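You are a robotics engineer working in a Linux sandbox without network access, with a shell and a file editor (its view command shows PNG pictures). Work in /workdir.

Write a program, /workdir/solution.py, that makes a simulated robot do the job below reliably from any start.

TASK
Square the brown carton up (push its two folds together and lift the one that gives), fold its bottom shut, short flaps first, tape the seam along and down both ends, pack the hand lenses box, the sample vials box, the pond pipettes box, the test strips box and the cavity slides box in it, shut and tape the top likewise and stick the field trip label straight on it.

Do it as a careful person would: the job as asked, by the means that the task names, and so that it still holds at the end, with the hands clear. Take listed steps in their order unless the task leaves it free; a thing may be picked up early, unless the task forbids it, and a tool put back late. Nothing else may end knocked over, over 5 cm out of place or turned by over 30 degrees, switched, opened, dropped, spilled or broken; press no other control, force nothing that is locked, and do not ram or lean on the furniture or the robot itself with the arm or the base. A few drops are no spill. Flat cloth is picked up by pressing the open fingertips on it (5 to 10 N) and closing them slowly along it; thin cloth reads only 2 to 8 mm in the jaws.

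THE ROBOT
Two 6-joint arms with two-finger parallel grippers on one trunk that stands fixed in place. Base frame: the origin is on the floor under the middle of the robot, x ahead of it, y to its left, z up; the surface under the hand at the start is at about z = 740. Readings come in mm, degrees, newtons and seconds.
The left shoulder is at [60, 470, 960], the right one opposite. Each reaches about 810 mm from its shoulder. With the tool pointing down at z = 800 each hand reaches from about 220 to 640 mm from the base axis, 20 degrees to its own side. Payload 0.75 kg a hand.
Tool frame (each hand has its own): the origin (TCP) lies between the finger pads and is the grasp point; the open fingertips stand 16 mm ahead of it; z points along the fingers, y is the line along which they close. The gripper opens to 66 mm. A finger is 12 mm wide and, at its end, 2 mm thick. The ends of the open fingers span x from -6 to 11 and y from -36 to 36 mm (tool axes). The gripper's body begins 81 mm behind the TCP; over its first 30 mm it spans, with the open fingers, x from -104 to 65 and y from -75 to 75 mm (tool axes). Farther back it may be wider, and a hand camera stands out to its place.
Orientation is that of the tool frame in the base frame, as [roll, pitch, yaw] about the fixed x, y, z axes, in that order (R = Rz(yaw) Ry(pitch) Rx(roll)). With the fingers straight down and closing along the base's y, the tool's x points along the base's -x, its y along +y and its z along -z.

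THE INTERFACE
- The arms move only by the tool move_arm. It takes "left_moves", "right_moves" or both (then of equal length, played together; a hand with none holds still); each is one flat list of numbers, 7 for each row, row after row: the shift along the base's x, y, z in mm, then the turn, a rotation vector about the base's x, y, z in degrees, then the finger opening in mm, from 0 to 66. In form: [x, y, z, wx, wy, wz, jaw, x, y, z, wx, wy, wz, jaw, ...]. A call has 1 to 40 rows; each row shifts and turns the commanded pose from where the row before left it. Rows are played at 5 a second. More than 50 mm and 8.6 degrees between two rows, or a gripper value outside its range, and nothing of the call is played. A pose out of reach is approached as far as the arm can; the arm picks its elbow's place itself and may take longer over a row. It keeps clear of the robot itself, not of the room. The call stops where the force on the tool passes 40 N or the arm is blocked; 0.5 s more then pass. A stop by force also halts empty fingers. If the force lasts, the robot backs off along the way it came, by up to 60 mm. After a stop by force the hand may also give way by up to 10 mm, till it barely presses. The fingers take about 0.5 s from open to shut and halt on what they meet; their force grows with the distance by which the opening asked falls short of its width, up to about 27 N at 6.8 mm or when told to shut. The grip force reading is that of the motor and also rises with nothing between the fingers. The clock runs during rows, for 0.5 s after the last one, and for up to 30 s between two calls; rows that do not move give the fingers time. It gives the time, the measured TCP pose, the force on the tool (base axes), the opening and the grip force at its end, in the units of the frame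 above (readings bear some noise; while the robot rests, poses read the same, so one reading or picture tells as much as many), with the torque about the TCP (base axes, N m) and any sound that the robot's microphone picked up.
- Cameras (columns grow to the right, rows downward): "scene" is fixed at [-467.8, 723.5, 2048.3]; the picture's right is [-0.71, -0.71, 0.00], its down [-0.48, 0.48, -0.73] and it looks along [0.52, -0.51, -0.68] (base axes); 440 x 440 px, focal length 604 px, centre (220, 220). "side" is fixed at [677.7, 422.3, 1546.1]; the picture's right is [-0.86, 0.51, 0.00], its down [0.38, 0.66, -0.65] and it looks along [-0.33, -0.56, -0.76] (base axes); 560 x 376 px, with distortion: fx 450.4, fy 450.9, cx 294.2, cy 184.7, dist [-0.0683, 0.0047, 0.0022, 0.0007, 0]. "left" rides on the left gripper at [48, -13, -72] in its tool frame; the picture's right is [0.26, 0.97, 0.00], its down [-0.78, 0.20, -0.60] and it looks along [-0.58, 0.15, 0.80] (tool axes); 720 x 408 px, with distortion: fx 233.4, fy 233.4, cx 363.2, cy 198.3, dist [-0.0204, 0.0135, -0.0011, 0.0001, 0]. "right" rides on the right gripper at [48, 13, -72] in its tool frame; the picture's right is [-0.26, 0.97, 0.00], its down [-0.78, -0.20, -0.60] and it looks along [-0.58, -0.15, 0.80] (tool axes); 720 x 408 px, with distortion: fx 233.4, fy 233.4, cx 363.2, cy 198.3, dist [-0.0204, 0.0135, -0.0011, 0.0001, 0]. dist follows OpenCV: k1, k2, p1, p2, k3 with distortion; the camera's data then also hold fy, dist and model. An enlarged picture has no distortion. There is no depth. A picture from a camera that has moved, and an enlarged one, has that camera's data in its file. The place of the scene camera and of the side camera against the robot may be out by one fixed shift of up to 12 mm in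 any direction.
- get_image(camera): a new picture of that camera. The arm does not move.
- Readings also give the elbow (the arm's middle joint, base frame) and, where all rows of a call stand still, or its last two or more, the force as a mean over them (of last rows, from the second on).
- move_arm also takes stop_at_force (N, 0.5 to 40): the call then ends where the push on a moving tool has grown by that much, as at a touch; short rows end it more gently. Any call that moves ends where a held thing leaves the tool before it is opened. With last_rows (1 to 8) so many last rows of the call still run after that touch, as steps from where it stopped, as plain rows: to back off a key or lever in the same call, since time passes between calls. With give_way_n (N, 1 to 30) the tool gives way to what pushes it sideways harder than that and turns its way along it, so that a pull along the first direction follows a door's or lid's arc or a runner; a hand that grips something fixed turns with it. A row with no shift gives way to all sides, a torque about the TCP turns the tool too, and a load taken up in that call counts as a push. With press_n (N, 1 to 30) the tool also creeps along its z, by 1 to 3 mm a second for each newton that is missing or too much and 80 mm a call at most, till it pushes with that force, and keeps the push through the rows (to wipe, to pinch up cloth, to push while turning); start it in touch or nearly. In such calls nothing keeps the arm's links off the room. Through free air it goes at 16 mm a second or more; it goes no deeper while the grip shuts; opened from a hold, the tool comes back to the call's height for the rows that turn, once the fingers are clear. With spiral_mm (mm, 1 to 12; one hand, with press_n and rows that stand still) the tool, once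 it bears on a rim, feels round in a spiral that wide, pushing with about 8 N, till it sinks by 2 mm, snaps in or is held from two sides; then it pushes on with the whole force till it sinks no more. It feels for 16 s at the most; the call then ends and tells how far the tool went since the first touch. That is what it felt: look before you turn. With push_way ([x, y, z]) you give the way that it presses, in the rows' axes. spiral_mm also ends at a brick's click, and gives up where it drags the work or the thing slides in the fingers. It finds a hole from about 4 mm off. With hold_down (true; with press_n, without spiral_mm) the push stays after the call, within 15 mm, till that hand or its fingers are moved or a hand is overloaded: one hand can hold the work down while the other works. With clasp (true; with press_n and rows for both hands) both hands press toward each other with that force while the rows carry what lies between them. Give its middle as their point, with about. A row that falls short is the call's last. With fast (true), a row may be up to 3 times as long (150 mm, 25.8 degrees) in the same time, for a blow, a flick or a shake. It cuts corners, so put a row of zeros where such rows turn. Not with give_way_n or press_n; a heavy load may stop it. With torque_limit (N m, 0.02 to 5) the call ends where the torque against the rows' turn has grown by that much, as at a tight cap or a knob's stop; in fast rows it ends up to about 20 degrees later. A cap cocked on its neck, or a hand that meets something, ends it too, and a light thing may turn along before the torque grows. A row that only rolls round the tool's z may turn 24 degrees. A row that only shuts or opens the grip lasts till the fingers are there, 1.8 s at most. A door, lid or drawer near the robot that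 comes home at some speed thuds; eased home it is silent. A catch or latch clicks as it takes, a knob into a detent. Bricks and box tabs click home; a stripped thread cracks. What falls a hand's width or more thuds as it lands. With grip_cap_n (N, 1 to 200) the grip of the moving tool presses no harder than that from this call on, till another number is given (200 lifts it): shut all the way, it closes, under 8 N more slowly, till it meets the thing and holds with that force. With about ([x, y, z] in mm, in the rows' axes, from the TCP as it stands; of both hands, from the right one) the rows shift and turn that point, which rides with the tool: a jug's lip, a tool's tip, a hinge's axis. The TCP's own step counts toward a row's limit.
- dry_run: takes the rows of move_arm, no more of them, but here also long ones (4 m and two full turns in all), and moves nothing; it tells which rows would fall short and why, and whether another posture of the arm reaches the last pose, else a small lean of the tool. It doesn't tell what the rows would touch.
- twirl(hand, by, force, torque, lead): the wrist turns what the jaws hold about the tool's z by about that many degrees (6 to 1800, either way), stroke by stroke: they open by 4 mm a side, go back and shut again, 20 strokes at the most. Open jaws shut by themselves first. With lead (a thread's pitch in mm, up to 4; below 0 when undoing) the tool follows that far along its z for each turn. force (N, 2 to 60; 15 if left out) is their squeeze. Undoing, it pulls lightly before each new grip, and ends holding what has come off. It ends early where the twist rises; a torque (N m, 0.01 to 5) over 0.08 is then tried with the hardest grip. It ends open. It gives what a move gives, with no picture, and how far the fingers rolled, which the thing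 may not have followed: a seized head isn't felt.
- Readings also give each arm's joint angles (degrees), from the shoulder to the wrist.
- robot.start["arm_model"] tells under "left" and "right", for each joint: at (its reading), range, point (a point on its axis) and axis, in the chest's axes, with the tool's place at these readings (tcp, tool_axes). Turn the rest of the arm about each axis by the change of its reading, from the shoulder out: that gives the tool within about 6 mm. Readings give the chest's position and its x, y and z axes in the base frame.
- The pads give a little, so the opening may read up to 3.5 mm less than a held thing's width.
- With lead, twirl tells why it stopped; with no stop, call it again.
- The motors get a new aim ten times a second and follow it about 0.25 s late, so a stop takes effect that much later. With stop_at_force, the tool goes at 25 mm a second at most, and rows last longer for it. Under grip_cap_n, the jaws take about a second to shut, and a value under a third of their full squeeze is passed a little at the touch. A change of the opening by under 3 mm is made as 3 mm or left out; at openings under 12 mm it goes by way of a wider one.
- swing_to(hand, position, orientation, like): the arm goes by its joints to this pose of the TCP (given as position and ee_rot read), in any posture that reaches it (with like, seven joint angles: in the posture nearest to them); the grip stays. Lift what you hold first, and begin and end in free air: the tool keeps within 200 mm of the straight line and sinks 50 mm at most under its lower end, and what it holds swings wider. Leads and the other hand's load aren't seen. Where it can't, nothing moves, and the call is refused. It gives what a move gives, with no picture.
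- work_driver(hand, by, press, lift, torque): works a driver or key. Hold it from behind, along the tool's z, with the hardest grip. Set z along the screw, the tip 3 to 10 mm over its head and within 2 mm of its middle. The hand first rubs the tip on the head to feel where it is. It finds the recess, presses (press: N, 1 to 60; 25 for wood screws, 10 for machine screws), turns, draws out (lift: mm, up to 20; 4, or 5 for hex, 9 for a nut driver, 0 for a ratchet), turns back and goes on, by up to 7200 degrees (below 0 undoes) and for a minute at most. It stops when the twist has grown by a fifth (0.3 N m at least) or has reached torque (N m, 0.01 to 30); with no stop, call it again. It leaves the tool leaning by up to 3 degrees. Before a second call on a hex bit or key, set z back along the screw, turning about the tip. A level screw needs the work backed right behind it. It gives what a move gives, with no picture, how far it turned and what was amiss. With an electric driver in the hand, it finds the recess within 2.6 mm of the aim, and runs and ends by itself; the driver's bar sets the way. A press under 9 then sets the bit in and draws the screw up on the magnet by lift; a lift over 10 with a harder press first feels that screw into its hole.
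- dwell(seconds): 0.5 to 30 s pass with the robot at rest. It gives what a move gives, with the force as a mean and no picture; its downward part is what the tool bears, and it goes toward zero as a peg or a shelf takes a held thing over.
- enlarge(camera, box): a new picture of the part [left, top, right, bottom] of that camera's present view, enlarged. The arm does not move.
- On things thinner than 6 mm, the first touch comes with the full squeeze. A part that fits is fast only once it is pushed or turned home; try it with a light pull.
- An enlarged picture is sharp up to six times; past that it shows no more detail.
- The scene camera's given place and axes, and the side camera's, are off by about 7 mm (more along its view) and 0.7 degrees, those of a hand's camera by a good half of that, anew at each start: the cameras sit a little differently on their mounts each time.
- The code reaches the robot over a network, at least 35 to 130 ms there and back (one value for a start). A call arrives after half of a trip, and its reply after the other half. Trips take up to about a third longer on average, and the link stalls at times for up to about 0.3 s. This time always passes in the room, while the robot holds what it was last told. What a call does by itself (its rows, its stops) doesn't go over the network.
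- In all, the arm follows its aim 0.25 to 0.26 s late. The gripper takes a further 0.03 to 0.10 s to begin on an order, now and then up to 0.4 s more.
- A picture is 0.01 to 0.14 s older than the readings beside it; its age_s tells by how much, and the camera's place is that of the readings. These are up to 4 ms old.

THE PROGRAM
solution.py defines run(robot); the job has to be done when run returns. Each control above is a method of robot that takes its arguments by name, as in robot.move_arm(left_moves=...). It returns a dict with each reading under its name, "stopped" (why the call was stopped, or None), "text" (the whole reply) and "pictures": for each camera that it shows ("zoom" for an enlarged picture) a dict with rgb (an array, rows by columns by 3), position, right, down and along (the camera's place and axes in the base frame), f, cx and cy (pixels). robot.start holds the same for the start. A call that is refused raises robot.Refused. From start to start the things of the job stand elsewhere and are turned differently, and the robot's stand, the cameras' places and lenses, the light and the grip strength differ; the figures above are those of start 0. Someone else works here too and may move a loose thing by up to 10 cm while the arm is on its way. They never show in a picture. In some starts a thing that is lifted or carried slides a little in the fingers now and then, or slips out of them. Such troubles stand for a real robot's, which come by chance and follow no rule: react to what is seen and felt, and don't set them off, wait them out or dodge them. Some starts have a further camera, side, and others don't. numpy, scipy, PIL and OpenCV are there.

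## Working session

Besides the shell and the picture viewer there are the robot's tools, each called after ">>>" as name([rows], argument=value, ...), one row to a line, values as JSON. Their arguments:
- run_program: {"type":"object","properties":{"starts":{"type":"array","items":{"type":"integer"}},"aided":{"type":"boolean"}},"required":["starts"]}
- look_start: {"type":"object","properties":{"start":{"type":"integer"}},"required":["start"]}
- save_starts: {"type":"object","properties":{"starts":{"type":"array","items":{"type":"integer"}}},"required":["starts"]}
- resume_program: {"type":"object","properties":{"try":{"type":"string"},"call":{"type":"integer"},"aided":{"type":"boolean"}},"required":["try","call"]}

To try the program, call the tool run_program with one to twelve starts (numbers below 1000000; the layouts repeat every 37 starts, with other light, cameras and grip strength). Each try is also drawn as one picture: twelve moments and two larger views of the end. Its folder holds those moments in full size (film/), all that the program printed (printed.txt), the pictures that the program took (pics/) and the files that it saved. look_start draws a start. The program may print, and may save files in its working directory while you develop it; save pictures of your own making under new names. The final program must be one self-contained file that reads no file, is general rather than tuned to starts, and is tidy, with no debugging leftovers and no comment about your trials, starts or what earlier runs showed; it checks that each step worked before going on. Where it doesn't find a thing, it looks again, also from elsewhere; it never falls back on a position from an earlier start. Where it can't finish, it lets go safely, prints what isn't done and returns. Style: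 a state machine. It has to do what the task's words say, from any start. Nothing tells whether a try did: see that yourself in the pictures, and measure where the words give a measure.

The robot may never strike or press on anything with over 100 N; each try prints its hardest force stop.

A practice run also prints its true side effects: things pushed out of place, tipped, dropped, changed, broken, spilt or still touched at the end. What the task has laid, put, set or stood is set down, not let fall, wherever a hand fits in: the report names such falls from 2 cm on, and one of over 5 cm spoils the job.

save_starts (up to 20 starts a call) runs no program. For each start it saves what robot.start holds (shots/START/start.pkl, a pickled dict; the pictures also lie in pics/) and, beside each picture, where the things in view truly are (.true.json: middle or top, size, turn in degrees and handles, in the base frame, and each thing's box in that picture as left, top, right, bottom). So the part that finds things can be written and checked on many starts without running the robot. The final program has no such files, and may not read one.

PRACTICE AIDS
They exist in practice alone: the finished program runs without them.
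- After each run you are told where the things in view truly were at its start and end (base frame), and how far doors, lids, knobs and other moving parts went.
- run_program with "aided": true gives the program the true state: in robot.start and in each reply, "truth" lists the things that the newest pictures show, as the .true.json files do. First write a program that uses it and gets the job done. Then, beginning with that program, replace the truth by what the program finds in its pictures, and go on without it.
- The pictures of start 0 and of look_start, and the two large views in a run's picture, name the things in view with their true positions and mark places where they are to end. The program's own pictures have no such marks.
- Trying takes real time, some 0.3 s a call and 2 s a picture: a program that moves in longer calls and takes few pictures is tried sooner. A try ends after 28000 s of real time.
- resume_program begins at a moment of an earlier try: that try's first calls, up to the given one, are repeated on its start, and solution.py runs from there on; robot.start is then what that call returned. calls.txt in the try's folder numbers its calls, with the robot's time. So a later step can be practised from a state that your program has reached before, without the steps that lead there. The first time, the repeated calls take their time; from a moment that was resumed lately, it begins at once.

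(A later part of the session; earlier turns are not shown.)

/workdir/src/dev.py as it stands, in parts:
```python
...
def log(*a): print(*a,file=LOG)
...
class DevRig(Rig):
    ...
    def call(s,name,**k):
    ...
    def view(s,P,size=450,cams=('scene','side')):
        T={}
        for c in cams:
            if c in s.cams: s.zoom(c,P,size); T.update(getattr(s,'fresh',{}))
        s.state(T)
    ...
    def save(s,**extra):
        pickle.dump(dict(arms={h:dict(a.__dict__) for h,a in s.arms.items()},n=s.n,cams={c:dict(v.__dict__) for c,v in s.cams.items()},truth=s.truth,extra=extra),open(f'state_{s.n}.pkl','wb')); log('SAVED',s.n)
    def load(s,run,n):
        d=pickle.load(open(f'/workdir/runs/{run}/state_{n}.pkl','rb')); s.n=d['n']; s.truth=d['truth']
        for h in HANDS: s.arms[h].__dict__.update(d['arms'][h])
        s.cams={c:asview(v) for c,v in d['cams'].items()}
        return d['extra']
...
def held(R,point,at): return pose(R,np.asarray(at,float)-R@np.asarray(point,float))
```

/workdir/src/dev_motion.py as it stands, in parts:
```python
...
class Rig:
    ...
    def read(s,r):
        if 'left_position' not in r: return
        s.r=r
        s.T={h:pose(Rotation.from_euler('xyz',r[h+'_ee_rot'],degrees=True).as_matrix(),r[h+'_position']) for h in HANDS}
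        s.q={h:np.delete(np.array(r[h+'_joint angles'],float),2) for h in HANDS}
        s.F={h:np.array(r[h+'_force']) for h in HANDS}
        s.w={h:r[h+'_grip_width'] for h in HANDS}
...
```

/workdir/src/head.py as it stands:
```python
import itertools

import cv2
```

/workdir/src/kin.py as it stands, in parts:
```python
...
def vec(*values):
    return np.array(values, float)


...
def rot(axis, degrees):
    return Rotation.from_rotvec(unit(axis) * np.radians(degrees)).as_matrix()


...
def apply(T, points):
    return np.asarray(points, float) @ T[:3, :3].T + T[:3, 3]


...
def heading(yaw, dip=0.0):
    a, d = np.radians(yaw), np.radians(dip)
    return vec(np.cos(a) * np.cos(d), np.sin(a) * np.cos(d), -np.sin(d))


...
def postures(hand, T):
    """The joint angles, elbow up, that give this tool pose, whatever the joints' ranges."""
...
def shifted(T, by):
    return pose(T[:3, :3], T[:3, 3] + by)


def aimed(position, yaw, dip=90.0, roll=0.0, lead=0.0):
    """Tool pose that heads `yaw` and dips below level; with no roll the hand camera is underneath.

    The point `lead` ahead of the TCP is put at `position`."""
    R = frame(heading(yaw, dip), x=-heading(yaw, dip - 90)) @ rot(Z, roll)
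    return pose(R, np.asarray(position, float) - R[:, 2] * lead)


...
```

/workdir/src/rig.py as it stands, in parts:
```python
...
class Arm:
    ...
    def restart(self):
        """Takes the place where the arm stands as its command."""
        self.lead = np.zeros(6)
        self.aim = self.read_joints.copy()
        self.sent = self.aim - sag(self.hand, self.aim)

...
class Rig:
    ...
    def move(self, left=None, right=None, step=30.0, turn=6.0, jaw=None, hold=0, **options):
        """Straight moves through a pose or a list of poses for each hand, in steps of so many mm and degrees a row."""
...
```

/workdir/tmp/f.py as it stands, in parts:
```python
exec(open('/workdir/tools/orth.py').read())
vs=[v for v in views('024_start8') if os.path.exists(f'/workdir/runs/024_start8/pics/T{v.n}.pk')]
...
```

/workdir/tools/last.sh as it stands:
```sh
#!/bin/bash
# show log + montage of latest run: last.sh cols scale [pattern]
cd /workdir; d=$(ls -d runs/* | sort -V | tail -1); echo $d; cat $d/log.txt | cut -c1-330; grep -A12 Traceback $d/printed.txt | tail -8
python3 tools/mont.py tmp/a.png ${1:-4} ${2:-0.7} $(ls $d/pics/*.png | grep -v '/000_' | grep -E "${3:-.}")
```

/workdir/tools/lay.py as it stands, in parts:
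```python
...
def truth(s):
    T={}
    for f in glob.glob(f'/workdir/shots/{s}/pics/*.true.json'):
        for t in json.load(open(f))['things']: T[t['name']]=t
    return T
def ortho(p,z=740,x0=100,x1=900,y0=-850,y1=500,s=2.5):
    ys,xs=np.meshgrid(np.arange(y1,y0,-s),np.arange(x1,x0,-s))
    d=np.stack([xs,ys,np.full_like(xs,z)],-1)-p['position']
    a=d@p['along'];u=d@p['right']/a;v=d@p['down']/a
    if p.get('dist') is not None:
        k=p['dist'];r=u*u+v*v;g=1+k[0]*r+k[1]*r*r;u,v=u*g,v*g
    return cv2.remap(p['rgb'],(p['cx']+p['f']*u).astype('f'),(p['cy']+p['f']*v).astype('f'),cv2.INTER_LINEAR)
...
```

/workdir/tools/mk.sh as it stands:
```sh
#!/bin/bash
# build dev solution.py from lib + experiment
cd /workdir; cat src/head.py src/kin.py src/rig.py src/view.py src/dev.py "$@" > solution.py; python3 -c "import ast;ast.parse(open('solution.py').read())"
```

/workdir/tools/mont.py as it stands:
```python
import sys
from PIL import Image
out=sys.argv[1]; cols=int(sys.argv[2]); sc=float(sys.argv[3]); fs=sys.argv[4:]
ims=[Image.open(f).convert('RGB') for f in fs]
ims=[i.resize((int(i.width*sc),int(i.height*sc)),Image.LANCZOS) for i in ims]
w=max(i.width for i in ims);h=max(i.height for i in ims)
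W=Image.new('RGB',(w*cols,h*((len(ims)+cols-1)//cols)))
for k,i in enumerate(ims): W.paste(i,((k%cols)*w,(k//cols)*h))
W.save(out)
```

View /workdir/tmp/a.png

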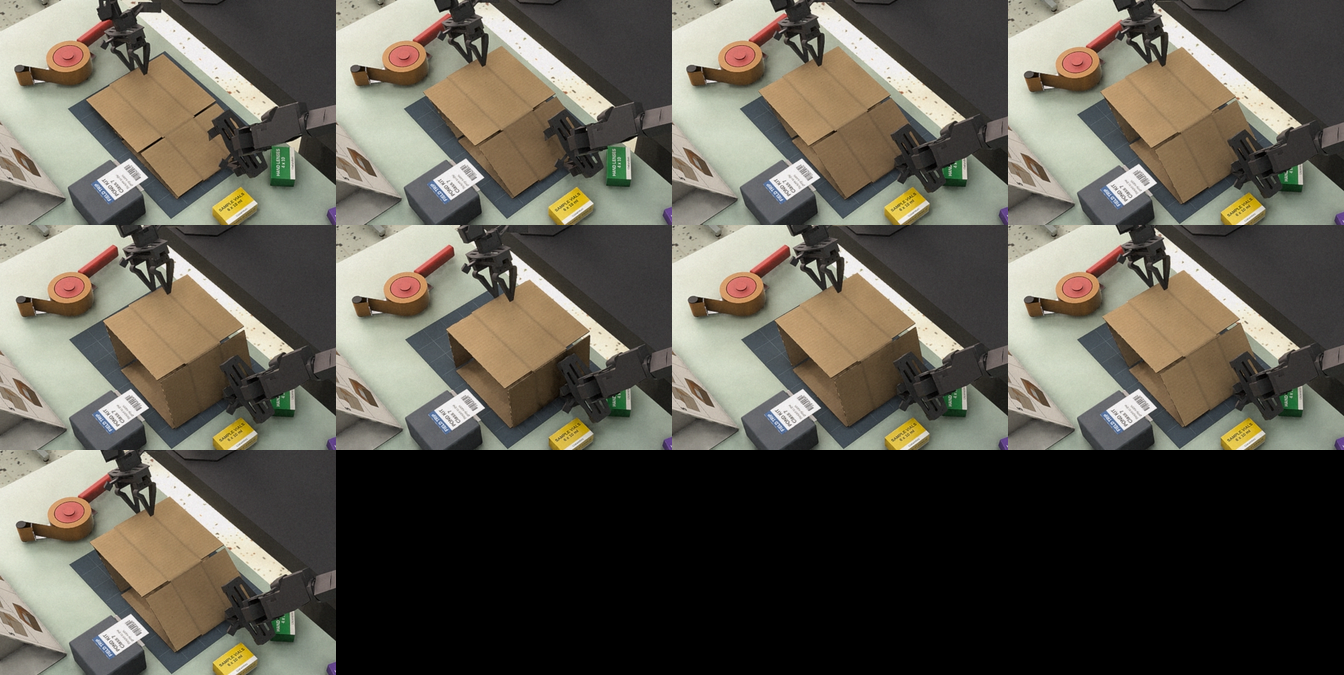

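```bash
cd /workdir && cat > exp/e17.py <<'EOF'
def run(robot):
    g=DevRig(robot); g.load('027_start8',49)
    C=vec(397,-140,743.6); yaw=-90
    def P(u,v,w): return C+rot(Z,yaw)@vec(u,v,w)
    R0=g.right.pose
    g.right.restart(); g.left.restart()
    # release to the right, quickly and upward
    g.move(right=[shifted(R0,vec(0,-40,25)),shifted(R0,vec(0,-110,60))],step=30,hold=2); g.view(P(70,0,60),520,('side',))
    g.call('dwell',seconds=5); g.view(P(70,0,60),520,('side',))
    g.move(left=shifted(g.left.pose,vec(0,40,60)),hold=2); g.view(P(70,0,60),520,('side',))
    g.call('dwell',seconds=20); g.view(P(70,0,60),520,('side',))
    g.save()
EOF
tools/mk.sh exp/e17.py
```

```text
(no output)
```

>>> resume_program(try="027_start8", call=49, aided=true)

```text
start 8: the program ran to its end; ended at 105 s after 8 calls; force stops 1, the hardest at 44 N; side effects: none; picture: runs/028_start8/film.png
truly, at the start (base frame, mm): brown carton middle [390.0, -133.0, 743.0], turned -90.0 degrees; hand lenses box middle [283.0, 62.0, 756.0], turned -134.0 degrees; brown carton inside top [350.0, -133.0, 815.0], turned -90.0 degrees; sample vials box middle [438.0, 75.0, 757.0], turned 179.0 degrees; pond pipettes box middle [421.0, 240.0, 754.0], turned -88.0 degrees; test strips box middle [286.0, 250.0, 753.0], turned -109.0 degrees; cavity slides box middle [590.0, 115.0, 751.0], turned 120.0 degrees; field trip label middle [598.0, -108.0, 815.0], turned -90.0 degrees; brown carton back wall middle [390.0, -273.0, 752.0], turned to 178.0 degrees (shut 90.0, open 0.0); brown carton back top flap middle [471.0, -273.0, 752.0], turned to 0.0 degrees (shut 90.0, open 0.0); brown carton front top flap middle [471.0, -133.0, 743.0], turned to 0.0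 degrees (shut 90.0, open 0.0); brown carton left wall middle [390.0, -98.0, 750.0], turned to 2.0 degrees (shut 90.0, open 0.0); brown carton back bottom flap middle [309.0, -273.0, 752.0], turned to 0.0 degrees (shut 90.0, open 0.0); brown carton left top flap middle [467.0, -98.0, 750.0], turned to 0.0 degrees (shut 90.0, open 0.0); brown carton front bottom flap middle [309.0, -133.0, 743.0], turned to 0.0 degrees (shut 90.0, open 0.0); brown carton left bottom flap middle [313.0, -98.0, 750.0], turned to 0.0 degrees (shut 90.0, open 0.0)
truly, at the end (base frame, mm): brown carton middle [392.0, -145.0, 743.0], turned -90.0 degrees; hand lenses box middle [283.0, 62.0, 756.0], turned -134.0 degrees; brown carton inside top [352.0, -145.0, 815.0], turned -90.0 degrees; sample vials box middle [438.0, 75.0, 757.0], turned 179.0 degrees; pond pipettes box middle [421.0, 240.0, 754.0], turned -88.0 degrees; test strips box middle [286.0, 250.0, 753.0], turned -109.0 degrees; cavity slides box middle [590.0, 115.0, 751.0], turned 120.0 degrees; field trip label middle [598.0, -108.0, 815.0], turned -90.0 degrees; brown carton left bottom flap middle [314.0, -98.0, 784.0], turned to 0.0 degrees (shut 90.0, open 0.0); brown carton left wall middle [392.0, -98.0, 784.0], turned to 31.7 degrees (shut 90.0, open 0.0); brown carton left top flap middle [469.0, -98.0, 784.0], turned to 0.0 degrees (shut 90.0, open 0.0); brown carton back wall middle [392.0, -264.0, 821.0], turned to 148.3 degrees (shut 90.0, open 0.0); brown carton back bottom flap middle [310.0, -264.0, 821.0], turned to 0.0 degrees (shut 90.0, open 0.0); brown carton front bottom flap middle [310.0, -145.0, 743.0], turned to 0.0 degrees (shut 90.0, open 0.0); brown carton right wall middle [392.0, -310.0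, 780.0], turned to 31.7 degrees (shut 90.0, open 0.0); brown carton back top flap middle [473.0, -264.0, 821.0], turned to 0.0 degrees (shut 90.0, open 0.0)
truly, parts that move: brown carton back wall turns from 90 (shut) to 0 (open) degrees: 178 at the start, 93.3 to 178 on the way, 148.3 at the end; brown carton back top flap turns from 90 (shut) to 0 (open) degrees: 0 at the start, 0 to 0 on the way, 0 at the end; brown carton front top flap turns from 90 (shut) to 0 (open) degrees: 0 at the start, 0 to 0 on the way, 0 at the end; brown carton left wall turns from 90 (shut) to 0 (open) degrees: 2 at the start, 2 to 86.7 on the way, 31.7 at the end; brown carton back bottom flap turns from 90 (shut) to 0 (open) degrees: 0 at the start, 0 to 0 on the way, 0 at the end; brown carton left top flap turns from 90 (shut) to 0 (open) degrees: 0 at the start, 0 to 0 on the way, 0 at the end; brown carton front bottom flap turns from 90 (shut) to 0 (open) degrees: 0 at the start, 0 to 0.1 on the way, 0 at the end; brown carton left bottom flap turns from 90 (shut) to 0 (open) degrees: 0 at the start, 0 to 0 on the way, 0 at the end
```

```bash
cd /workdir && tools/last.sh 4 0.6
```

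```text
runs/028_start8
50 t77 r p[ 362.7 -326.8  972.5] e[-7.  17.3 -6. ] F[ 2.  1. -5.] w66.1 
   TRUTH {'brown carton': ([392.0, -145.0, 743.0], -90.0, 0)} Bb=0 Bt=0 Bw=148 Fb=0 Ft=0 Lb=0 Lt=0 Lw=32
   TRUTH {'brown carton': ([392.0, -145.0, 743.0], -90.0, 0)} Bb=0 Bt=0 Bw=148 Fb=0 Ft=0 Lb=0 Lt=0 Lw=32
54 t84 l p[349.3   9.3 820. ] e[-10.7  -5.5  -1.6] F[ 6. -8. -5.] w0.0 
   TRUTH {'brown carton': ([392.0, -145.0, 743.0], -90.0, 0)} Bb=0 Bt=0 Bw=148 Fb=0 Ft=0 Lb=0 Lt=0 Lw=32
   TRUTH {'brown carton': ([392.0, -145.0, 743.0], -90.0, 0)} Bb=0 Bt=0 Bw=148 Fb=0 Ft=0 Lb=0 Lt=0 Lw=32
SAVED 57
```

View /workdir/tmp/a.png

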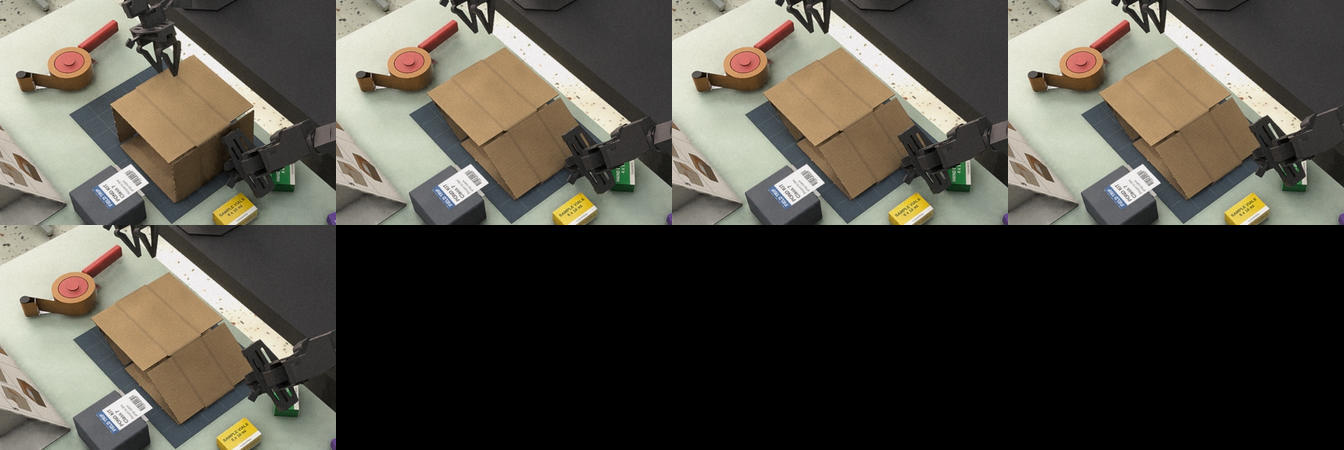

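```bash
cd /workdir
cat tools/lay.py; cat tools/lib.py; python3 - <<'EOF'
import json,numpy as np
for s in range(37):
    T={}
    import glob
    for f in glob.glob(f'shots/{s}/pics/*.true.json'):
        for t in json.load(open(f))['things']: T[t['name']]=t
    print(s,[ (k.replace('brown ','')[:7],*[int(v) for v in t['centre'][:2]],int(t.get('yaw',0))) for k,t in T.items() if 'centre' in t and 'moves' not in t and not k.endswith('box')])
EOF
```

```text
import json,pickle,glob,numpy as np,cv2
def truth(s):
    T={}
    for f in glob.glob(f'/workdir/shots/{s}/pics/*.true.json'):
        for t in json.load(open(f))['things']: T[t['name']]=t
    return T
def ortho(p,z=740,x0=100,x1=900,y0=-850,y1=500,s=2.5):
    ys,xs=np.meshgrid(np.arange(y1,y0,-s),np.arange(x1,x0,-s))
    d=np.stack([xs,ys,np.full_like(xs,z)],-1)-p['position']
    a=d@p['along'];u=d@p['right']/a;v=d@p['down']/a
    if p.get('dist') is not None:
        k=p['dist'];r=u*u+v*v;g=1+k[0]*r+k[1]*r*r;u,v=u*g,v*g
    return cv2.remap(p['rgb'],(p['cx']+p['f']*u).astype('f'),(p['cy']+p['f']*v).astype('f'),cv2.INTER_LINEAR)
if __name__=='__main__':
    import sys
    ims=[]
    for s in map(int,sys.argv[1:]):
        st=pickle.load(open(f'/workdir/shots/{s}/start.pkl','rb'))
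        a=ortho(st['pictures']['scene'],s=3.5);b=ortho(st['pictures']['side'],s=3.5)
        im=np.maximum(a,b)
        for x in range(200,900,100): cv2.line(im,(0,int((900-x)/3.5)),(6,int((900-x)/3.5)),(255,0,0))
        for y in range(-800,500,100): cv2.line(im,(int((500-y)/3.5),0),(int((500-y)/3.5),14 if y==0 else 6),(255,0,0))
        cv2.putText(im,str(s),(10,30),0,.8,(255,0,0),2);ims.append(im)
    while len(ims)%4: ims.append(ims[0]*0)
    cv2.imwrite('/workdir/tmp/a.png',np.vstack([np.hstack(ims[i:i+4]) for i in range(0,len(ims),4)])[...,::-1])
import os,glob
_c=os.getcwd(); os.chdir('/tmp')
for _f in ['head','kin','rig','view','dev']: exec(compile(open(f'/workdir/src/{_f}.py').read(),f'/workdir/src/{_f}.py','exec'))
os.chdir(_c)
def views(run): return [asview(pickle.load(open(f,'rb'))) for f in sorted(glob.glob(f'/workdir/runs/{run}/pics/v*.pkl'))]
0 [('carton', 408, -200, -93), ('field t', 548, -128, -90)]
1 [('carton', 360, -58, -65), ('field t', 651, 80, -100)]
2 [('carton', 264, -189, -91), ('field t', 581, -153, -95), ('red tap', 435, -603, 5), ('carton ', 717, -459, -90)]
3 [('carton', 352, -262, -100), ('field t', 635, -134, -106)]
4 [('carton', 386, -146, -72), ('field t', 596, -66, -79)]
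5 [('carton', 284, -173, -95), ('field t', 511, -57, -87)]
6 [('carton', 358, -195, -96), ('field t', 598, -88, -112)]
7 [('carton', 408, -100, -104), ('field t', 632, 59, -104)]
8 [('carton', 390, -133, -90), ('field t', 598, -108, -90)]
9 [('carton', 371, -153, -73), ('field t', 548, -73, -93)]
10 [('carton', 386, -222, -90), ('field t', 594, -43, -94)]
11 [('carton', 405, -237, -108), ('field t', 679, -133, -61)]
12 [('carton', 397, -173, -74), ('field t', 650, -77, -91)]
13 [('carton', 389, -190, -106), ('field t', 600, -123, -90)]
14 [('carton', 336, -183, -87), ('field t', 647, -103, -77)]
15 [('field t', 609, -108, -86)]
16 [('carton', 469, -143, -76), ('field t', 663, -109, -89)]
17 [('carton', 336, -130, -96), ('field t', 562, -37, -99)]
18 [('carton', 394, -146, -53), ('field t', 653, -79, -111)]
19 [('carton', 332, -103, -108), ('field t', 548, -58, -90)]
20 [('carton', 331, -160, -66), ('field t', 603, -97, -59)]
21 [('carton', 363, -167, -118), ('field t', 611, -61, -94)]
22 [('carton', 283, -213, -81), ('field t', 571, -150, -95), ('carton ', 663, -520, -89)]
23 [('carton', 355, -166, -62), ('field t', 591, 15, -88)]
24 [('carton', 365, -126, -98), ('field t', 555, -47, -96)]
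25 [('carton', 462, -268, -106), ('field t', 685, -141, -119)]
26 [('carton', 383, -91, -94), ('field t', 593, -46, -93)]
27 [('carton', 409, -204, -85), ('field t', 615, -77, -103)]
28 [('carton', 382, -246, -94), ('field t', 664, -135, -104)]
29 [('carton', 332, -196, -52), ('field t', 630, -75, -76), ('carton ', 705, -388, -80), ('red tap', 383, -589, 11)]
30 [('carton', 357, -175, -87), ('field t', 625, -70, -111)]
31 [('carton', 430, -120, -86), ('field t', 609, -54, -87)]
32 [('carton', 376, -95, -59), ('field t', 566, -59, -87)]
33 [('carton', 395, -158, -77), ('field t', 602, -99, -92)]
34 [('carton', 362, -84, -85), ('field t', 563, -42, -81)]
35 [('carton', 371, -199, -82), ('field t', 595, -118, -74)]
36 [('carton', 337, -189, -75), ('field t', 564, -102, -73)]
```

```bash
cd /workdir && cat > tools/plan.py <<'EOF'
import sys; sys.path.insert(0,'/workdir/tools')
from lay import *
S=4.0; X1,Y1=850,450
def px(p): return (int((Y1-p[1])/S),int((X1-p[0])/S))
def rect(im,c,yaw,a0,a1,b0,b1,col,fill=False):
    a=np.radians(yaw); u=np.array([np.cos(a),np.sin(a)]); v=np.array([-u[1],u[0]])
    P=np.array([px(np.array(c[:2])+u*i+v*j) for i,j in((a0,b0),(a1,b0),(a1,b1),(a0,b1))])
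    cv2.fillPoly(im,[P],col) if fill else cv2.polylines(im,[P],True,col,1)
ims=[]
for s in map(int,sys.argv[1:]):
    st=pickle.load(open(f'/workdir/shots/{s}/start.pkl','rb')); T=truth(s)
    kw=dict(x0=130,x1=X1,y0=-750,y1=Y1,s=S)
    im=np.maximum(ortho(st['pictures']['scene'],**kw),ortho(st['pictures']['side'],**kw) if 'side' in st['pictures'] else 0).astype(np.uint8).copy()
    im=(im*0.6+100).astype(np.uint8)
    for k,t in T.items():
        if k=='brown carton': rect(im,t['centre'],t['yaw'],-105,245,-115,115,(120,60,0))
        elif k.endswith('box'): rect(im,t['centre'],t['yaw'],-t['size'][0]/2,t['size'][0]/2,-t['size'][1]/2,t['size'][1]/2,(0,110,0),True)
        elif 'label' in k: rect(im,t['centre'],t['yaw'],-32,32,-50,50,(255,0,0))
    for y in (0,-200,-400): cv2.drawMarker(im,px((330,y)),(0,0,255),cv2.MARKER_CROSS,8)
    cv2.putText(im,str(s),(5,20),0,.6,(255,0,0),2); ims.append(im)
while len(ims)%5: ims.append(ims[0]*0)
cv2.imwrite('/workdir/tmp/a.png',np.vstack([np.hstack(ims[i:i+5]) for i in range(0,len(ims),5)])[...,::-1])
EOF
python3 tools/plan.py $(seq 0 36)
```

```text
(no output)
```

View /workdir/tmp/a.png

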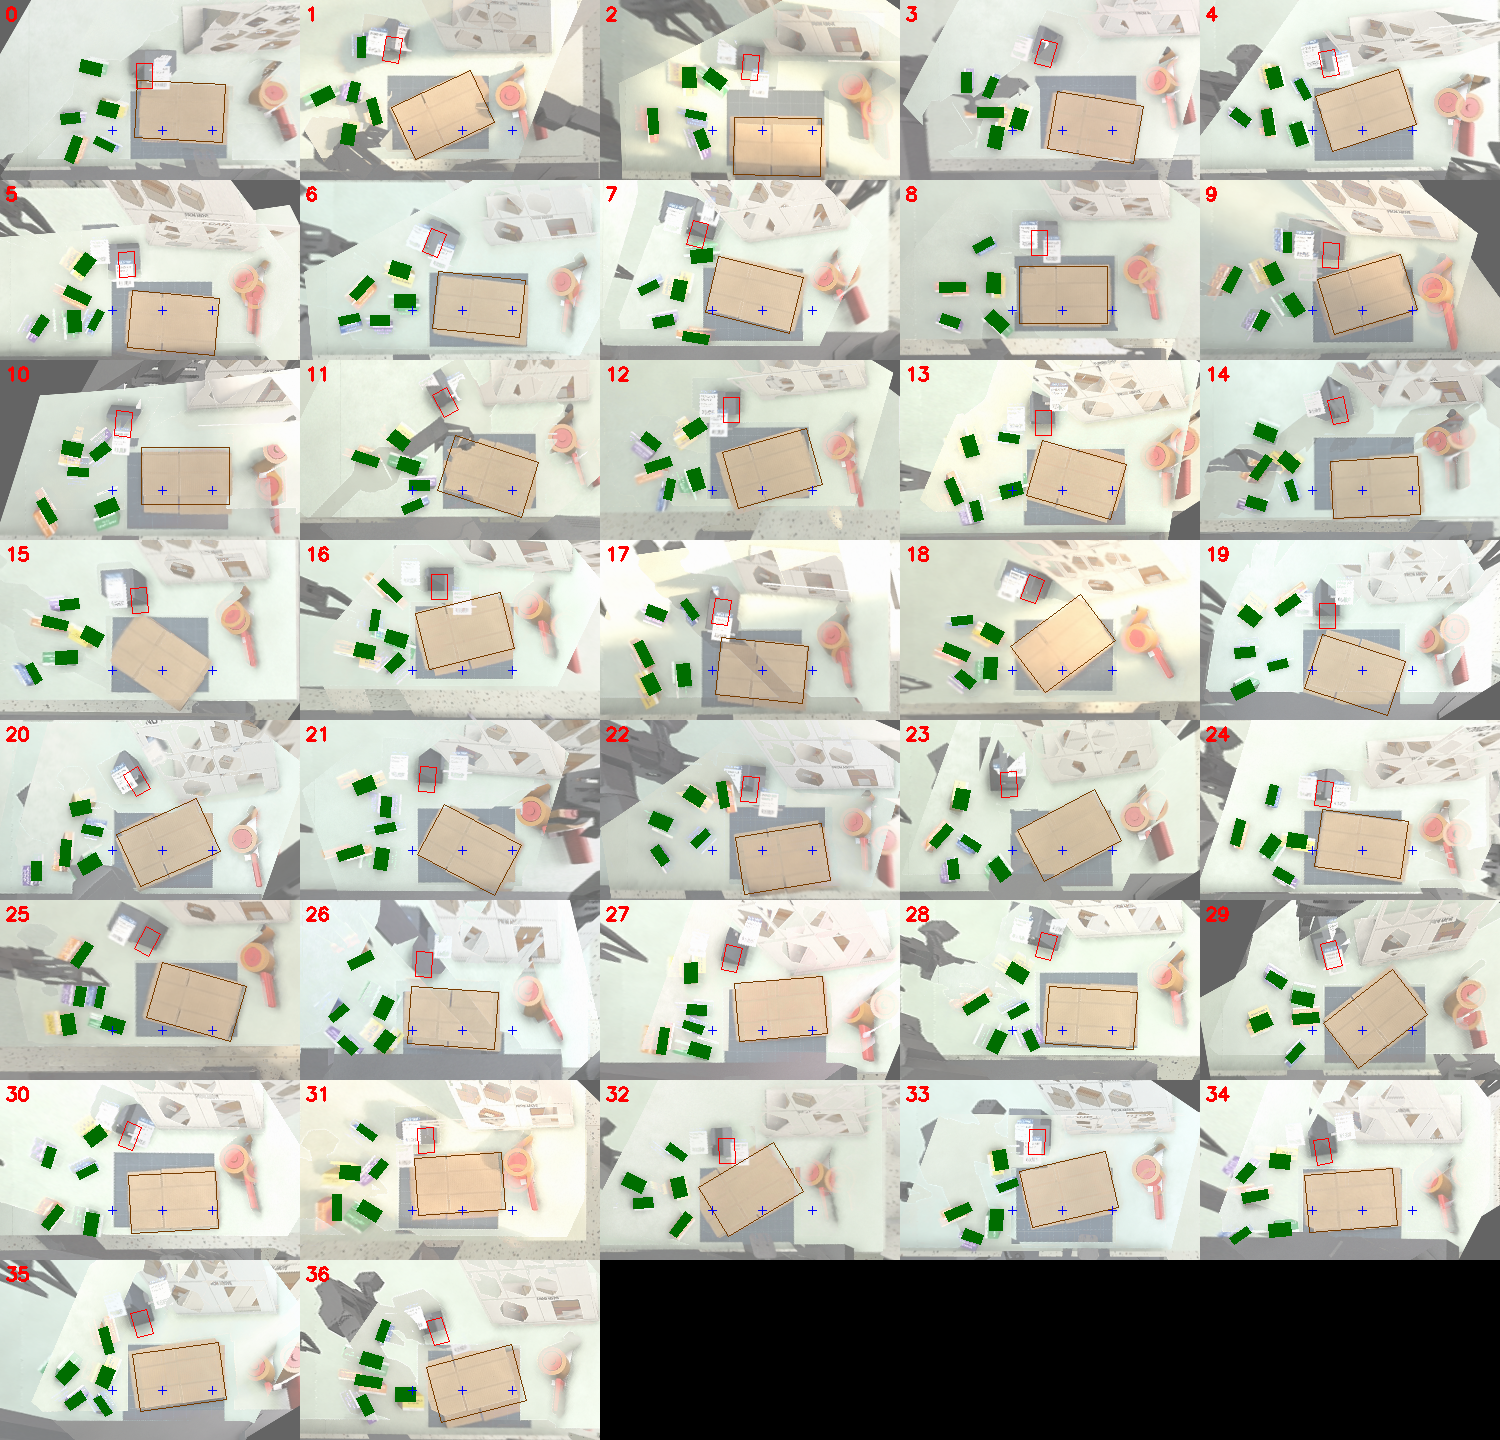

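```bash
cd /workdir && cat > exp/e18.py <<'EOF'
def run(robot):
    g=DevRig(robot); g.load('027_start8',49)
    C=vec(396,-141,743.0); yaw=-90
    def P(u,v,w): return C+rot(Z,yaw)@vec(u,v,w)
    def fork(a,press=3,jaw=50,v=-10):
        r=np.radians(a); K=P(105+140*np.cos(r),v,2+140*np.sin(r))
        h=r/2; depth=jaw/2/np.tan(h)-4/np.sin(h)+press
        return aimed(K+heading(90,a/2)*depth,90,a/2,-90,lead=15.5)
    g.move(right=fork(85,2),jaw={'right':50},step=8,turn=3,hold=1); g.view(P(0,0,60),520,('side',))
    g.move(right=fork(92,5),step=8,hold=1)
    g.move(left=shifted(g.left.pose,vec(0,130,110)),hold=1); g.view(P(0,0,60),520,('side',))
    last=92
    for top in (110,125,140):
        g.move(right=[fork(a,5) for a in np.linspace(last,top,5)[1:]],step=12,hold=1); g.view(P(0,0,60),520,('side',)); last=top
    g.save()
    for top in (115,90,75):
        g.move(right=[fork(a,0) for a in np.linspace(last,top,5)[1:]],step=14,hold=1); g.view(P(0,0,60),520,('side',)); last=top
    g.move(right=shifted(g.right.goal,vec(0,-60,60)),hold=2); g.view(P(0,0,60),520,('side',))
    g.save()
EOF
tools/mk.sh exp/e18.py
```

```text
(no output)
```

>>> resume_program(try="027_start8", call=49, aided=true)

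```text
start 8: the program crashed; ended at 83 s after 7 calls; force stops 2, the hardest at 40 N; side effects: none; picture: runs/029_start8/film.png
truly, at the start (base frame, mm): brown carton middle [390.0, -133.0, 743.0], turned -90.0 degrees; hand lenses box middle [283.0, 62.0, 756.0], turned -134.0 degrees; brown carton inside top [350.0, -133.0, 815.0], turned -90.0 degrees; sample vials box middle [438.0, 75.0, 757.0], turned 179.0 degrees; pond pipettes box middle [421.0, 240.0, 754.0], turned -88.0 degrees; test strips box middle [286.0, 250.0, 753.0], turned -109.0 degrees; cavity slides box middle [590.0, 115.0, 751.0], turned 120.0 degrees; field trip label middle [598.0, -108.0, 815.0], turned -90.0 degrees; brown carton back wall middle [390.0, -273.0, 752.0], turned to 178.0 degrees (shut 90.0, open 0.0); brown carton back top flap middle [471.0, -273.0, 752.0], turned to 0.0 degrees (shut 90.0, open 0.0); brown carton front top flap middle [471.0, -133.0, 743.0], turned to 0.0 degrees (shut 90.0, open 0.0); brown carton left wall middle [390.0, -98.0, 750.0], turned to 2.0 degrees (shut 90.0, open 0.0); brown carton back bottom flap middle [309.0, -273.0, 752.0], turned to 0.0 degrees (shut 90.0, open 0.0); brown carton left top flap middle [467.0, -98.0, 750.0], turned to 0.0 degrees (shut 90.0, open 0.0); brown carton front bottom flap middle [309.0, -133.0, 743.0], turned to 0.0 degrees (shut 90.0, open 0.0); brown carton left bottom flap middle [313.0, -98.0, 750.0], turned to 0.0 degrees (shut 90.0, open 0.0)
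truly, at the end (base frame, mm): brown carton middle [420.0, -92.0, 743.0], turned -88.0 degrees; hand lenses box middle [283.0, 62.0, 756.0], turned -134.0 degrees; brown carton inside top [380.0, -94.0, 815.0], turned -88.0 degrees; sample vials box middle [438.0, 75.0, 757.0], turned 179.0 degrees; pond pipettes box middle [421.0, 240.0, 754.0], turned -88.0 degrees; test strips box middle [286.0, 250.0, 753.0], turned -109.0 degrees; cavity slides box middle [590.0, 115.0, 751.0], turned 120.0 degrees; field trip label middle [598.0, -108.0, 815.0], turned -90.0 degrees; brown carton back bottom flap middle [342.0, -202.0, 838.0], turned to 0.0 degrees (shut 90.0, open 0.0); brown carton back wall middle [424.0, -199.0, 838.0], turned to 139.8 degrees (shut 90.0, open 0.0); brown carton right bottom flap middle [348.0, -255.0, 789.0], turned to -0.0 degrees (shut 90.0, open 0.0); brown carton right wall middle [426.0, -252.0, 789.0], turned to 40.2 degrees (shut 90.0, open 0.0); brown carton back top flap middle [505.0, -196.0, 838.0], turned to 0.0 degrees (shut 90.0, open 0.0); brown carton right top flap middle [503.0, -249.0, 789.0], turned to -0.0 degrees (shut 90.0, open 0.0); brown carton front bottom flap middle [339.0, -95.0, 743.0], turned to 0.1 degrees (shut 90.0, open 0.0); brown carton left bottom flap middle [341.0, -43.0, 791.0], turned to 1.3 degrees (shut 90.0, open 0.0)
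truly, parts that move: brown carton back wall turns from 90 (shut) to 0 (open) degrees: 178 at the start, 86.9 to 178 on the way, 139.8 at the end; brown carton back top flap turns from 90 (shut) to 0 (open) degrees: 0 at the start, 0 to 0 on the way, 0 at the end; brown carton front top flap turns from 90 (shut) to 0 (open) degrees: 0 at the start, 0 to 0 on the way, 0 at the end; brown carton left wall turns from 90 (shut) to 0 (open) degrees: 2 at the start, 2 to 93.1 on the way, 40.2 at the end; brown carton back bottom flap turns from 90 (shut) to 0 (open) degrees: 0 at the start, 0 to 0 on the way, 0 at the end; brown carton left top flap turns from 90 (shut) to 0 (open) degrees: 0 at the start, 0 to 0 on the way, 0 at the end; brown carton front bottom flap turns from 90 (shut) to 0 (open) degrees: 0 at the start, 0 to 0.1 on the way, 0.1 at the end; brown carton left bottom flap turns from 90 (shut) to 0 (open) degrees: 0 at the start, 0 to 1.4 on the way, 1.3 at the end
Traceback (most recent call last):
  File "solution.py", line 518, in run
    g.move(right=[fork(a,5) for a in np.linspace(last,top,5)[1:]],step=12,hold=1); g.view(P(0,0,60),520,('side',)); last=top
    ~~~~~~^^^^^^^^^^^^^^^^^^^^^^^^^^^^^^^^^^^^^^^^^^^^^^^^^^^^^^^^^^^^^^^^^^^^^^^
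  File "solution.py", line 273, in move
    raise Trouble(f"the {hand} arm cannot reach {to[hand][:3, 3].round()}")
<run_path>.Trouble: the right arm cannot reach [ 386. -181.  869.]
```

```bash
cd /workdir && tools/last.sh 5 0.5
```

```text
runs/029_start8
50 t77 r p[ 388.1 -241.4  916.4] e[ 2.1 11.  37.2] F[ 1. -1.  2.] w49.3 stopped in row 7 (right hand): the force on the tool passed its limit at 40 N (the readings are from after the stop); the commanded pose is now the measured one
   TRUTH {'brown carton': ([411.0, -141.0, 743.0], -87.0, 0)} Bb=0 Bw=90 Fb=0 Lb=1 Lt=0 Lw=90 Rb=-0 Rt=-0 Rw=90
52 t78 r p[ 393.2 -233.1  916.1] e[ 7.2  2.4 37. ] F[1. 0. 1.] w49.3 stopped in row 5 (right hand): the force on the tool passed its limit at 40 N (the readings are from after the stop); the commanded pose is now the measured one
53 t81 l p[407.6 143.  864.8] e[23.8 20.2 -5.8] F[ 8. -6. -3.] w0.0 
   TRUTH {'brown carton': ([420.0, -92.0, 743.0], -88.0, 0)} Bb=0 Bt=0 Bw=140 Lb=1 Lw=40 Rb=-0 Rt=-0 Rw=40
55 t83 r p[ 383.4 -199.6  870.9] e[-2.6 -2.7 -3.9] F[-6. -3.  2.] w50.4 
   TRUTH {'brown carton': ([420.0, -92.0, 743.0], -88.0, 0)} Bb=0 Bt=0 Bw=140 Fb=0 Lb=1 Rb=-0 Rt=-0 Rw=40
  File "solution.py", line 518, in run
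    g.move(right=[fork(a,5) for a in np.linspace(last,top,5)[1:]],step=12,hold=1); g.view(P(0,0,60),520,('side',)); last=top
    ~~~~~~^^^^^^^^^^^^^^^^^^^^^^^^^^^^^^^^^^^^^^^^^^^^^^^^^^^^^^^^^^^^^^^^^^^^^^^
  File "solution.py", line 273, in move
    raise Trouble(f"the {hand} arm cannot reach {to[hand][:3, 3].round()}")
<run_path>.Trouble: the right arm cannot reach [ 386. -181.  869.]
```

View /workdir/tmp/a.png

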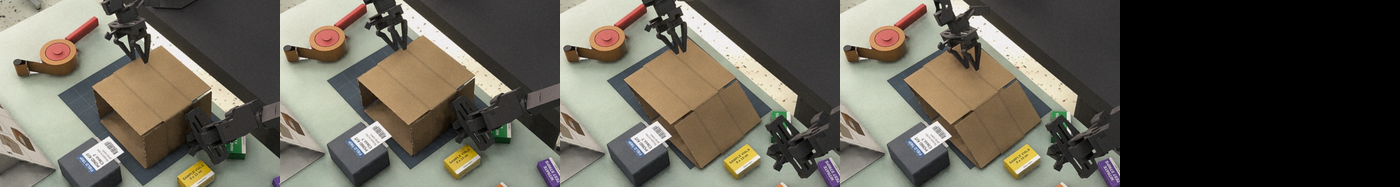

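```bash
cd /workdir && cat > exp/e19.py <<'EOF'
def run(robot):
    g=DevRig(robot); g.load('027_start8',49)
    RR=aimed((0,0,0),90,55,-90)[:3,:3]; tr=vec(5,-33*np.sign(RR[2,1]),15.5)
    tip=apply(g.right.pose,tr); log('tip',tip,'goal',apply(g.right.goal,tr))
    a0=87; H=tip-vec(0,-140*np.cos(np.radians(a0)),140*np.sin(np.radians(a0)))
    def at(a,press,lead=3):
        r=np.radians(a); e=vec(0,-np.cos(r),np.sin(r)); t=vec(0,np.sin(r),np.cos(r))
        return held(RR,tr,H+e*(140-press)+t*lead)
    P=H+vec(0,105,60)
    g.move(right=at(87,0.5,5),step=4,hold=1); g.view(P,520,('side',))
    g.move(left=[shifted(g.left.pose,vec(0,20,5)),shifted(g.left.pose,vec(0,130,110))],hold=1); g.view(P,520,('side',))
    last=87
    for top,press in ((105,2),(125,4),(140,6)):
        g.move(right=[at(a,press) for a in np.linspace(last,top,5)[1:]],step=12,hold=1); g.view(P,520,('side',)); last=top
    g.save()
    for top in (115,90):
        g.move(right=[at(a,0,0) for a in np.linspace(last,top,5)[1:]],step=14,hold=1); g.view(P,520,('side',)); last=top
    g.move(right=shifted(g.right.goal,vec(0,-60,60)),hold=2); g.view(P,520,('side',))
    g.save()
EOF
tools/mk.sh exp/e19.py
```

```text
(no output)
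```

>>> resume_program(try="027_start8", call=49, aided=true)

```text
start 8: the program crashed; ended at 79 s after 4 calls; force stops 0; side effects: pond box right is still touched; pond box back is still touched; picture: runs/030_start8/film.png
truly, at the start (base frame, mm): brown carton middle [390.0, -133.0, 743.0], turned -90.0 degrees; hand lenses box middle [283.0, 62.0, 756.0], turned -134.0 degrees; brown carton inside top [350.0, -133.0, 815.0], turned -90.0 degrees; sample vials box middle [438.0, 75.0, 757.0], turned 179.0 degrees; pond pipettes box middle [421.0, 240.0, 754.0], turned -88.0 degrees; test strips box middle [286.0, 250.0, 753.0], turned -109.0 degrees; cavity slides box middle [590.0, 115.0, 751.0], turned 120.0 degrees; field trip label middle [598.0, -108.0, 815.0], turned -90.0 degrees; brown carton back wall middle [390.0, -273.0, 752.0], turned to 178.0 degrees (shut 90.0, open 0.0); brown carton back top flap middle [471.0, -273.0, 752.0], turned to 0.0 degrees (shut 90.0, open 0.0); brown carton front top flap middle [471.0, -133.0, 743.0], turned to 0.0 degrees (shut 90.0, open 0.0); brown carton left wall middle [390.0, -98.0, 750.0], turned to 2.0 degrees (shut 90.0, open 0.0); brown carton back bottom flap middle [309.0, -273.0, 752.0], turned to 0.0 degrees (shut 90.0, open 0.0); brown carton left top flap middle [467.0, -98.0, 750.0], turned to 0.0 degrees (shut 90.0, open 0.0); brown carton front bottom flap middle [309.0, -133.0, 743.0], turned to 0.0 degrees (shut 90.0, open 0.0); brown carton left bottom flap middle [313.0, -98.0, 750.0], turned to 0.0 degrees (shut 90.0, open 0.0)
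truly, at the end (base frame, mm): brown carton middle [399.0, -139.0, 743.0], turned -89.0 degrees; hand lenses box middle [283.0, 62.0, 756.0], turned -134.0 degrees; sample vials box middle [438.0, 75.0, 757.0], turned 179.0 degrees; pond pipettes box middle [421.0, 240.0, 754.0], turned -88.0 degrees; test strips box middle [286.0, 250.0, 753.0], turned -109.0 degrees; cavity slides box middle [590.0, 115.0, 751.0], turned 120.0 degrees; field trip label middle [598.0, -108.0, 815.0], turned -90.0 degrees; brown carton back wall middle [399.0, -144.0, 887.0], turned to 92.3 degrees (shut 90.0, open 0.0); brown carton back bottom flap middle [318.0, -145.0, 887.0], turned to 0.0 degrees (shut 90.0, open 0.0); brown carton right wall middle [400.0, -248.0, 815.0], turned to 87.7 degrees (shut 90.0, open 0.0); brown carton right bottom flap middle [323.0, -249.0, 815.0], turned to -0.0 degrees (shut 90.0, open 0.0); brown carton back top flap middle [481.0, -143.0, 887.0], turned to 0.0 degrees (shut 90.0, open 0.0); brown carton right top flap middle [478.0, -248.0, 815.0], turned to -0.0 degrees (shut 90.0, open 0.0); brown carton left wall middle [398.0, -35.0, 815.0], turned to 87.7 degrees (shut 90.0, open 0.0); brown carton left bottom flap middle [321.0, -35.0, 815.0], turned to 0.0 degrees (shut 90.0, open 0.0); brown carton left top flap middle [476.0, -34.0, 815.0], turned to 0.0 degrees (shut 90.0, open 0.0)
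truly, parts that move: brown carton back wall turns from 90 (shut) to 0 (open) degrees: 178 at the start, 92.3 to 178 on the way, 92.3 at the end; brown carton back top flap turns from 90 (shut) to 0 (open) degrees: 0 at the start, 0 to 0 on the way, 0 at the end; brown carton front top flap turns from 90 (shut) to 0 (open) degrees: 0 at the start, 0 to 0 on the way, 0 at the end; brown carton left wall turns from 90 (shut) to 0 (open) degrees: 2 at the start, 2 to 87.7 on the way, 87.7 at the end; brown carton back bottom flap turns from 90 (shut) to 0 (open) degrees: 0 at the start, 0 to 0 on the way, 0 at the end; brown carton left top flap turns from 90 (shut) to 0 (open) degrees: 0 at the start, 0 to 0 on the way, 0 at the end; brown carton front bottom flap turns from 90 (shut) to 0 (open) degrees: 0 at the start, 0 to 0.1 on the way, 0.1 at the end; brown carton left bottom flap turns from 90 (shut) to 0 (open) degrees: 0 at the start, 0 to 0 on the way, 0 at the end
Traceback (most recent call last):
  File "solution.py", line 518, in run
    g.move(right=[at(a,press) for a in np.linspace(last,top,5)[1:]],step=12,hold=1); g.view(P,520,('side',)); last=top
    ~~~~~~^^^^^^^^^^^^^^^^^^^^^^^^^^^^^^^^^^^^^^^^^^^^^^^^^^^^^^^^^^^^^^^^^^^^^^^^^
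  File "solution.py", line 273, in move
    raise Trouble(f"the {hand} arm cannot reach {to[hand][:3, 3].round()}")
<run_path>.Trouble: the right arm cannot reach [ 369. -199.  914.]
```

```bash
cd /workdir && tools/last.sh 5 0.5
```

```text
runs/030_start8
tip [ 374.2 -252.8  887.1] goal [ 365.  -234.9  887.5]
50 t77 r p[ 373.  -234.2  918.9] e[ 3.8 -4.5  0.4] F[-9. -8. 12.] w65.8 
   TRUTH {'brown carton': ([399.0, -139.0, 743.0], -89.0, 0)} Bb=0 Bt=0 Bw=93 Fb=0 Lb=0 Lt=0 Lw=87 Rb=-0 Rw=87
52 t79 l p[368.9 111.4 868.6] e[-0.6  1.  -2.8] F[ 7. -6. -5.] w0.0 
   TRUTH {'brown carton': ([399.0, -139.0, 743.0], -89.0, 0)} Bb=0 Bt=0 Bw=92 Lb=0 Lt=0 Lw=88 Rb=-0 Rt=-0 Rw=88
  File "solution.py", line 518, in run
    g.move(right=[at(a,press) for a in np.linspace(last,top,5)[1:]],step=12,hold=1); g.view(P,520,('side',)); last=top
    ~~~~~~^^^^^^^^^^^^^^^^^^^^^^^^^^^^^^^^^^^^^^^^^^^^^^^^^^^^^^^^^^^^^^^^^^^^^^^^^
  File "solution.py", line 273, in move
    raise Trouble(f"the {hand} arm cannot reach {to[hand][:3, 3].round()}")
<run_path>.Trouble: the right arm cannot reach [ 369. -199.  914.]
```

View /workdir/tmp/a.png

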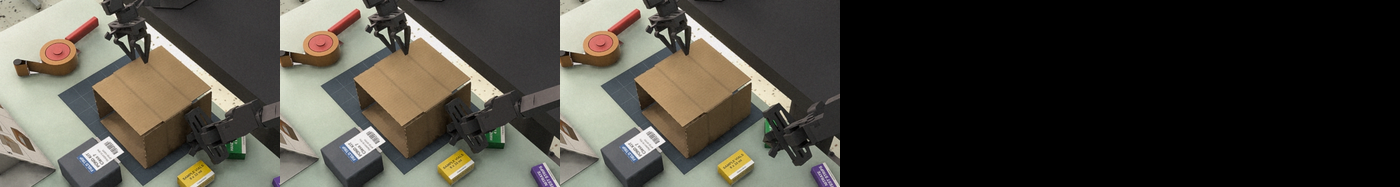

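```bash
cd /workdir && cat > tmp/t.py <<'EOF'
exec(open('/workdir/tools/lib.py').read())
for roll in(-90,90):
  for dip in (55,):
    for y,z in((-380,750),(-330,860),(-250,887),(-200,880),(-140,835)):
        T=aimed((370,y,z),90,dip,roll,15)
        print(roll,dip,y,[q.round() for q in postures('right',T)])
EOF
python3 tmp/t.py
```

```text
-90 55 -380 [array([ -6.,  27., 129.,  56.,  44., 126.]), array([  -6.,   27.,  129., -124.,  -44.,  -54.])]
-90 55 -330 [array([  3.,   8., 128.,  46.,  53., 152.]), array([   3.,    8.,  128., -134.,  -53.,  -28.])]
-90 55 -250 [array([ 17.,   6., 123.,  46.,  50., 167.]), array([  17.,    6.,  123., -134.,  -50.,  -13.])]
-90 55 -200 [array([ 25.,  10., 119.,  47.,  45., 173.]), array([  25.,   10.,  119., -133.,  -45.,   -7.])]
-90 55 -140 [array([ 34.,  20., 114.,  53.,  37., 172.]), array([  34.,   20.,  114., -127.,  -37.,   -8.])]
90 55 -380 [array([ -6.,  27., 129.,  56.,  44., -54.]), array([  -6.,   27.,  129., -124.,  -44.,  126.])]
90 55 -330 [array([  3.,   8., 128.,  46.,  53., -28.]), array([   3.,    8.,  128., -134.,  -53.,  152.])]
90 55 -250 [array([ 17.,   6., 123.,  46.,  50., -13.]), array([  17.,    6.,  123., -134.,  -50.,  167.])]
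90 55 -200 [array([ 25.,  10., 119.,  47.,  45.,  -7.]), array([  25.,   10.,  119., -133.,  -45.,  173.])]
90 55 -140 [array([ 34.,  20., 114.,  53.,  37.,  -8.]), array([  34.,   20.,  114., -127.,  -37.,  172.])]
```

```bash
cd /workdir && cat > exp/e19.py <<'EOF'
def run(robot):
    g=DevRig(robot); g.load('027_start8',49)
    RR=aimed((0,0,0),90,55,-90)[:3,:3]; tr=vec(5,-33*np.sign(RR[2,1]),15.5)
    tip=apply(g.right.pose,tr); log('tip',tip,'goal',apply(g.right.goal,tr))
    a0=87; H=tip-vec(0,-140*np.cos(np.radians(a0)),140*np.sin(np.radians(a0)))
    def at(a,press,lead=3):
        r=np.radians(a); e=vec(0,-np.cos(r),np.sin(r)); t=vec(0,np.sin(r),np.cos(r))
        return held(aimed((0,0,0),90,55,-90-min(15,a-87))[:3,:3],tr,H+e*(140-press)+t*lead)
    P=H+vec(0,105,60)
    g.move(right=at(87,0.5,5),step=4,hold=1)
    g.move(left=[shifted(g.left.pose,vec(0,20,5)),shifted(g.left.pose,vec(0,130,110))],hold=1)
    last=87
    for top,press in ((105,2),(125,4),(140,6)):
        g.move(right=[at(a,press) for a in np.linspace(last,top,5)[1:]],step=12,hold=1); g.view(P,520,('side',)); last=top
    g.save()
    for top in (115,90):
        g.move(right=[at(a,0,0) for a in np.linspace(last,top,5)[1:]],step=14,hold=1); g.view(P,520,('side',)); last=top
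    g.move(right=shifted(g.right.goal,vec(0,-60,60)),hold=2); g.view(P,520,('side',))
    g.save()
EOF
tools/mk.sh exp/e19.py
```

```text
(no output)
```

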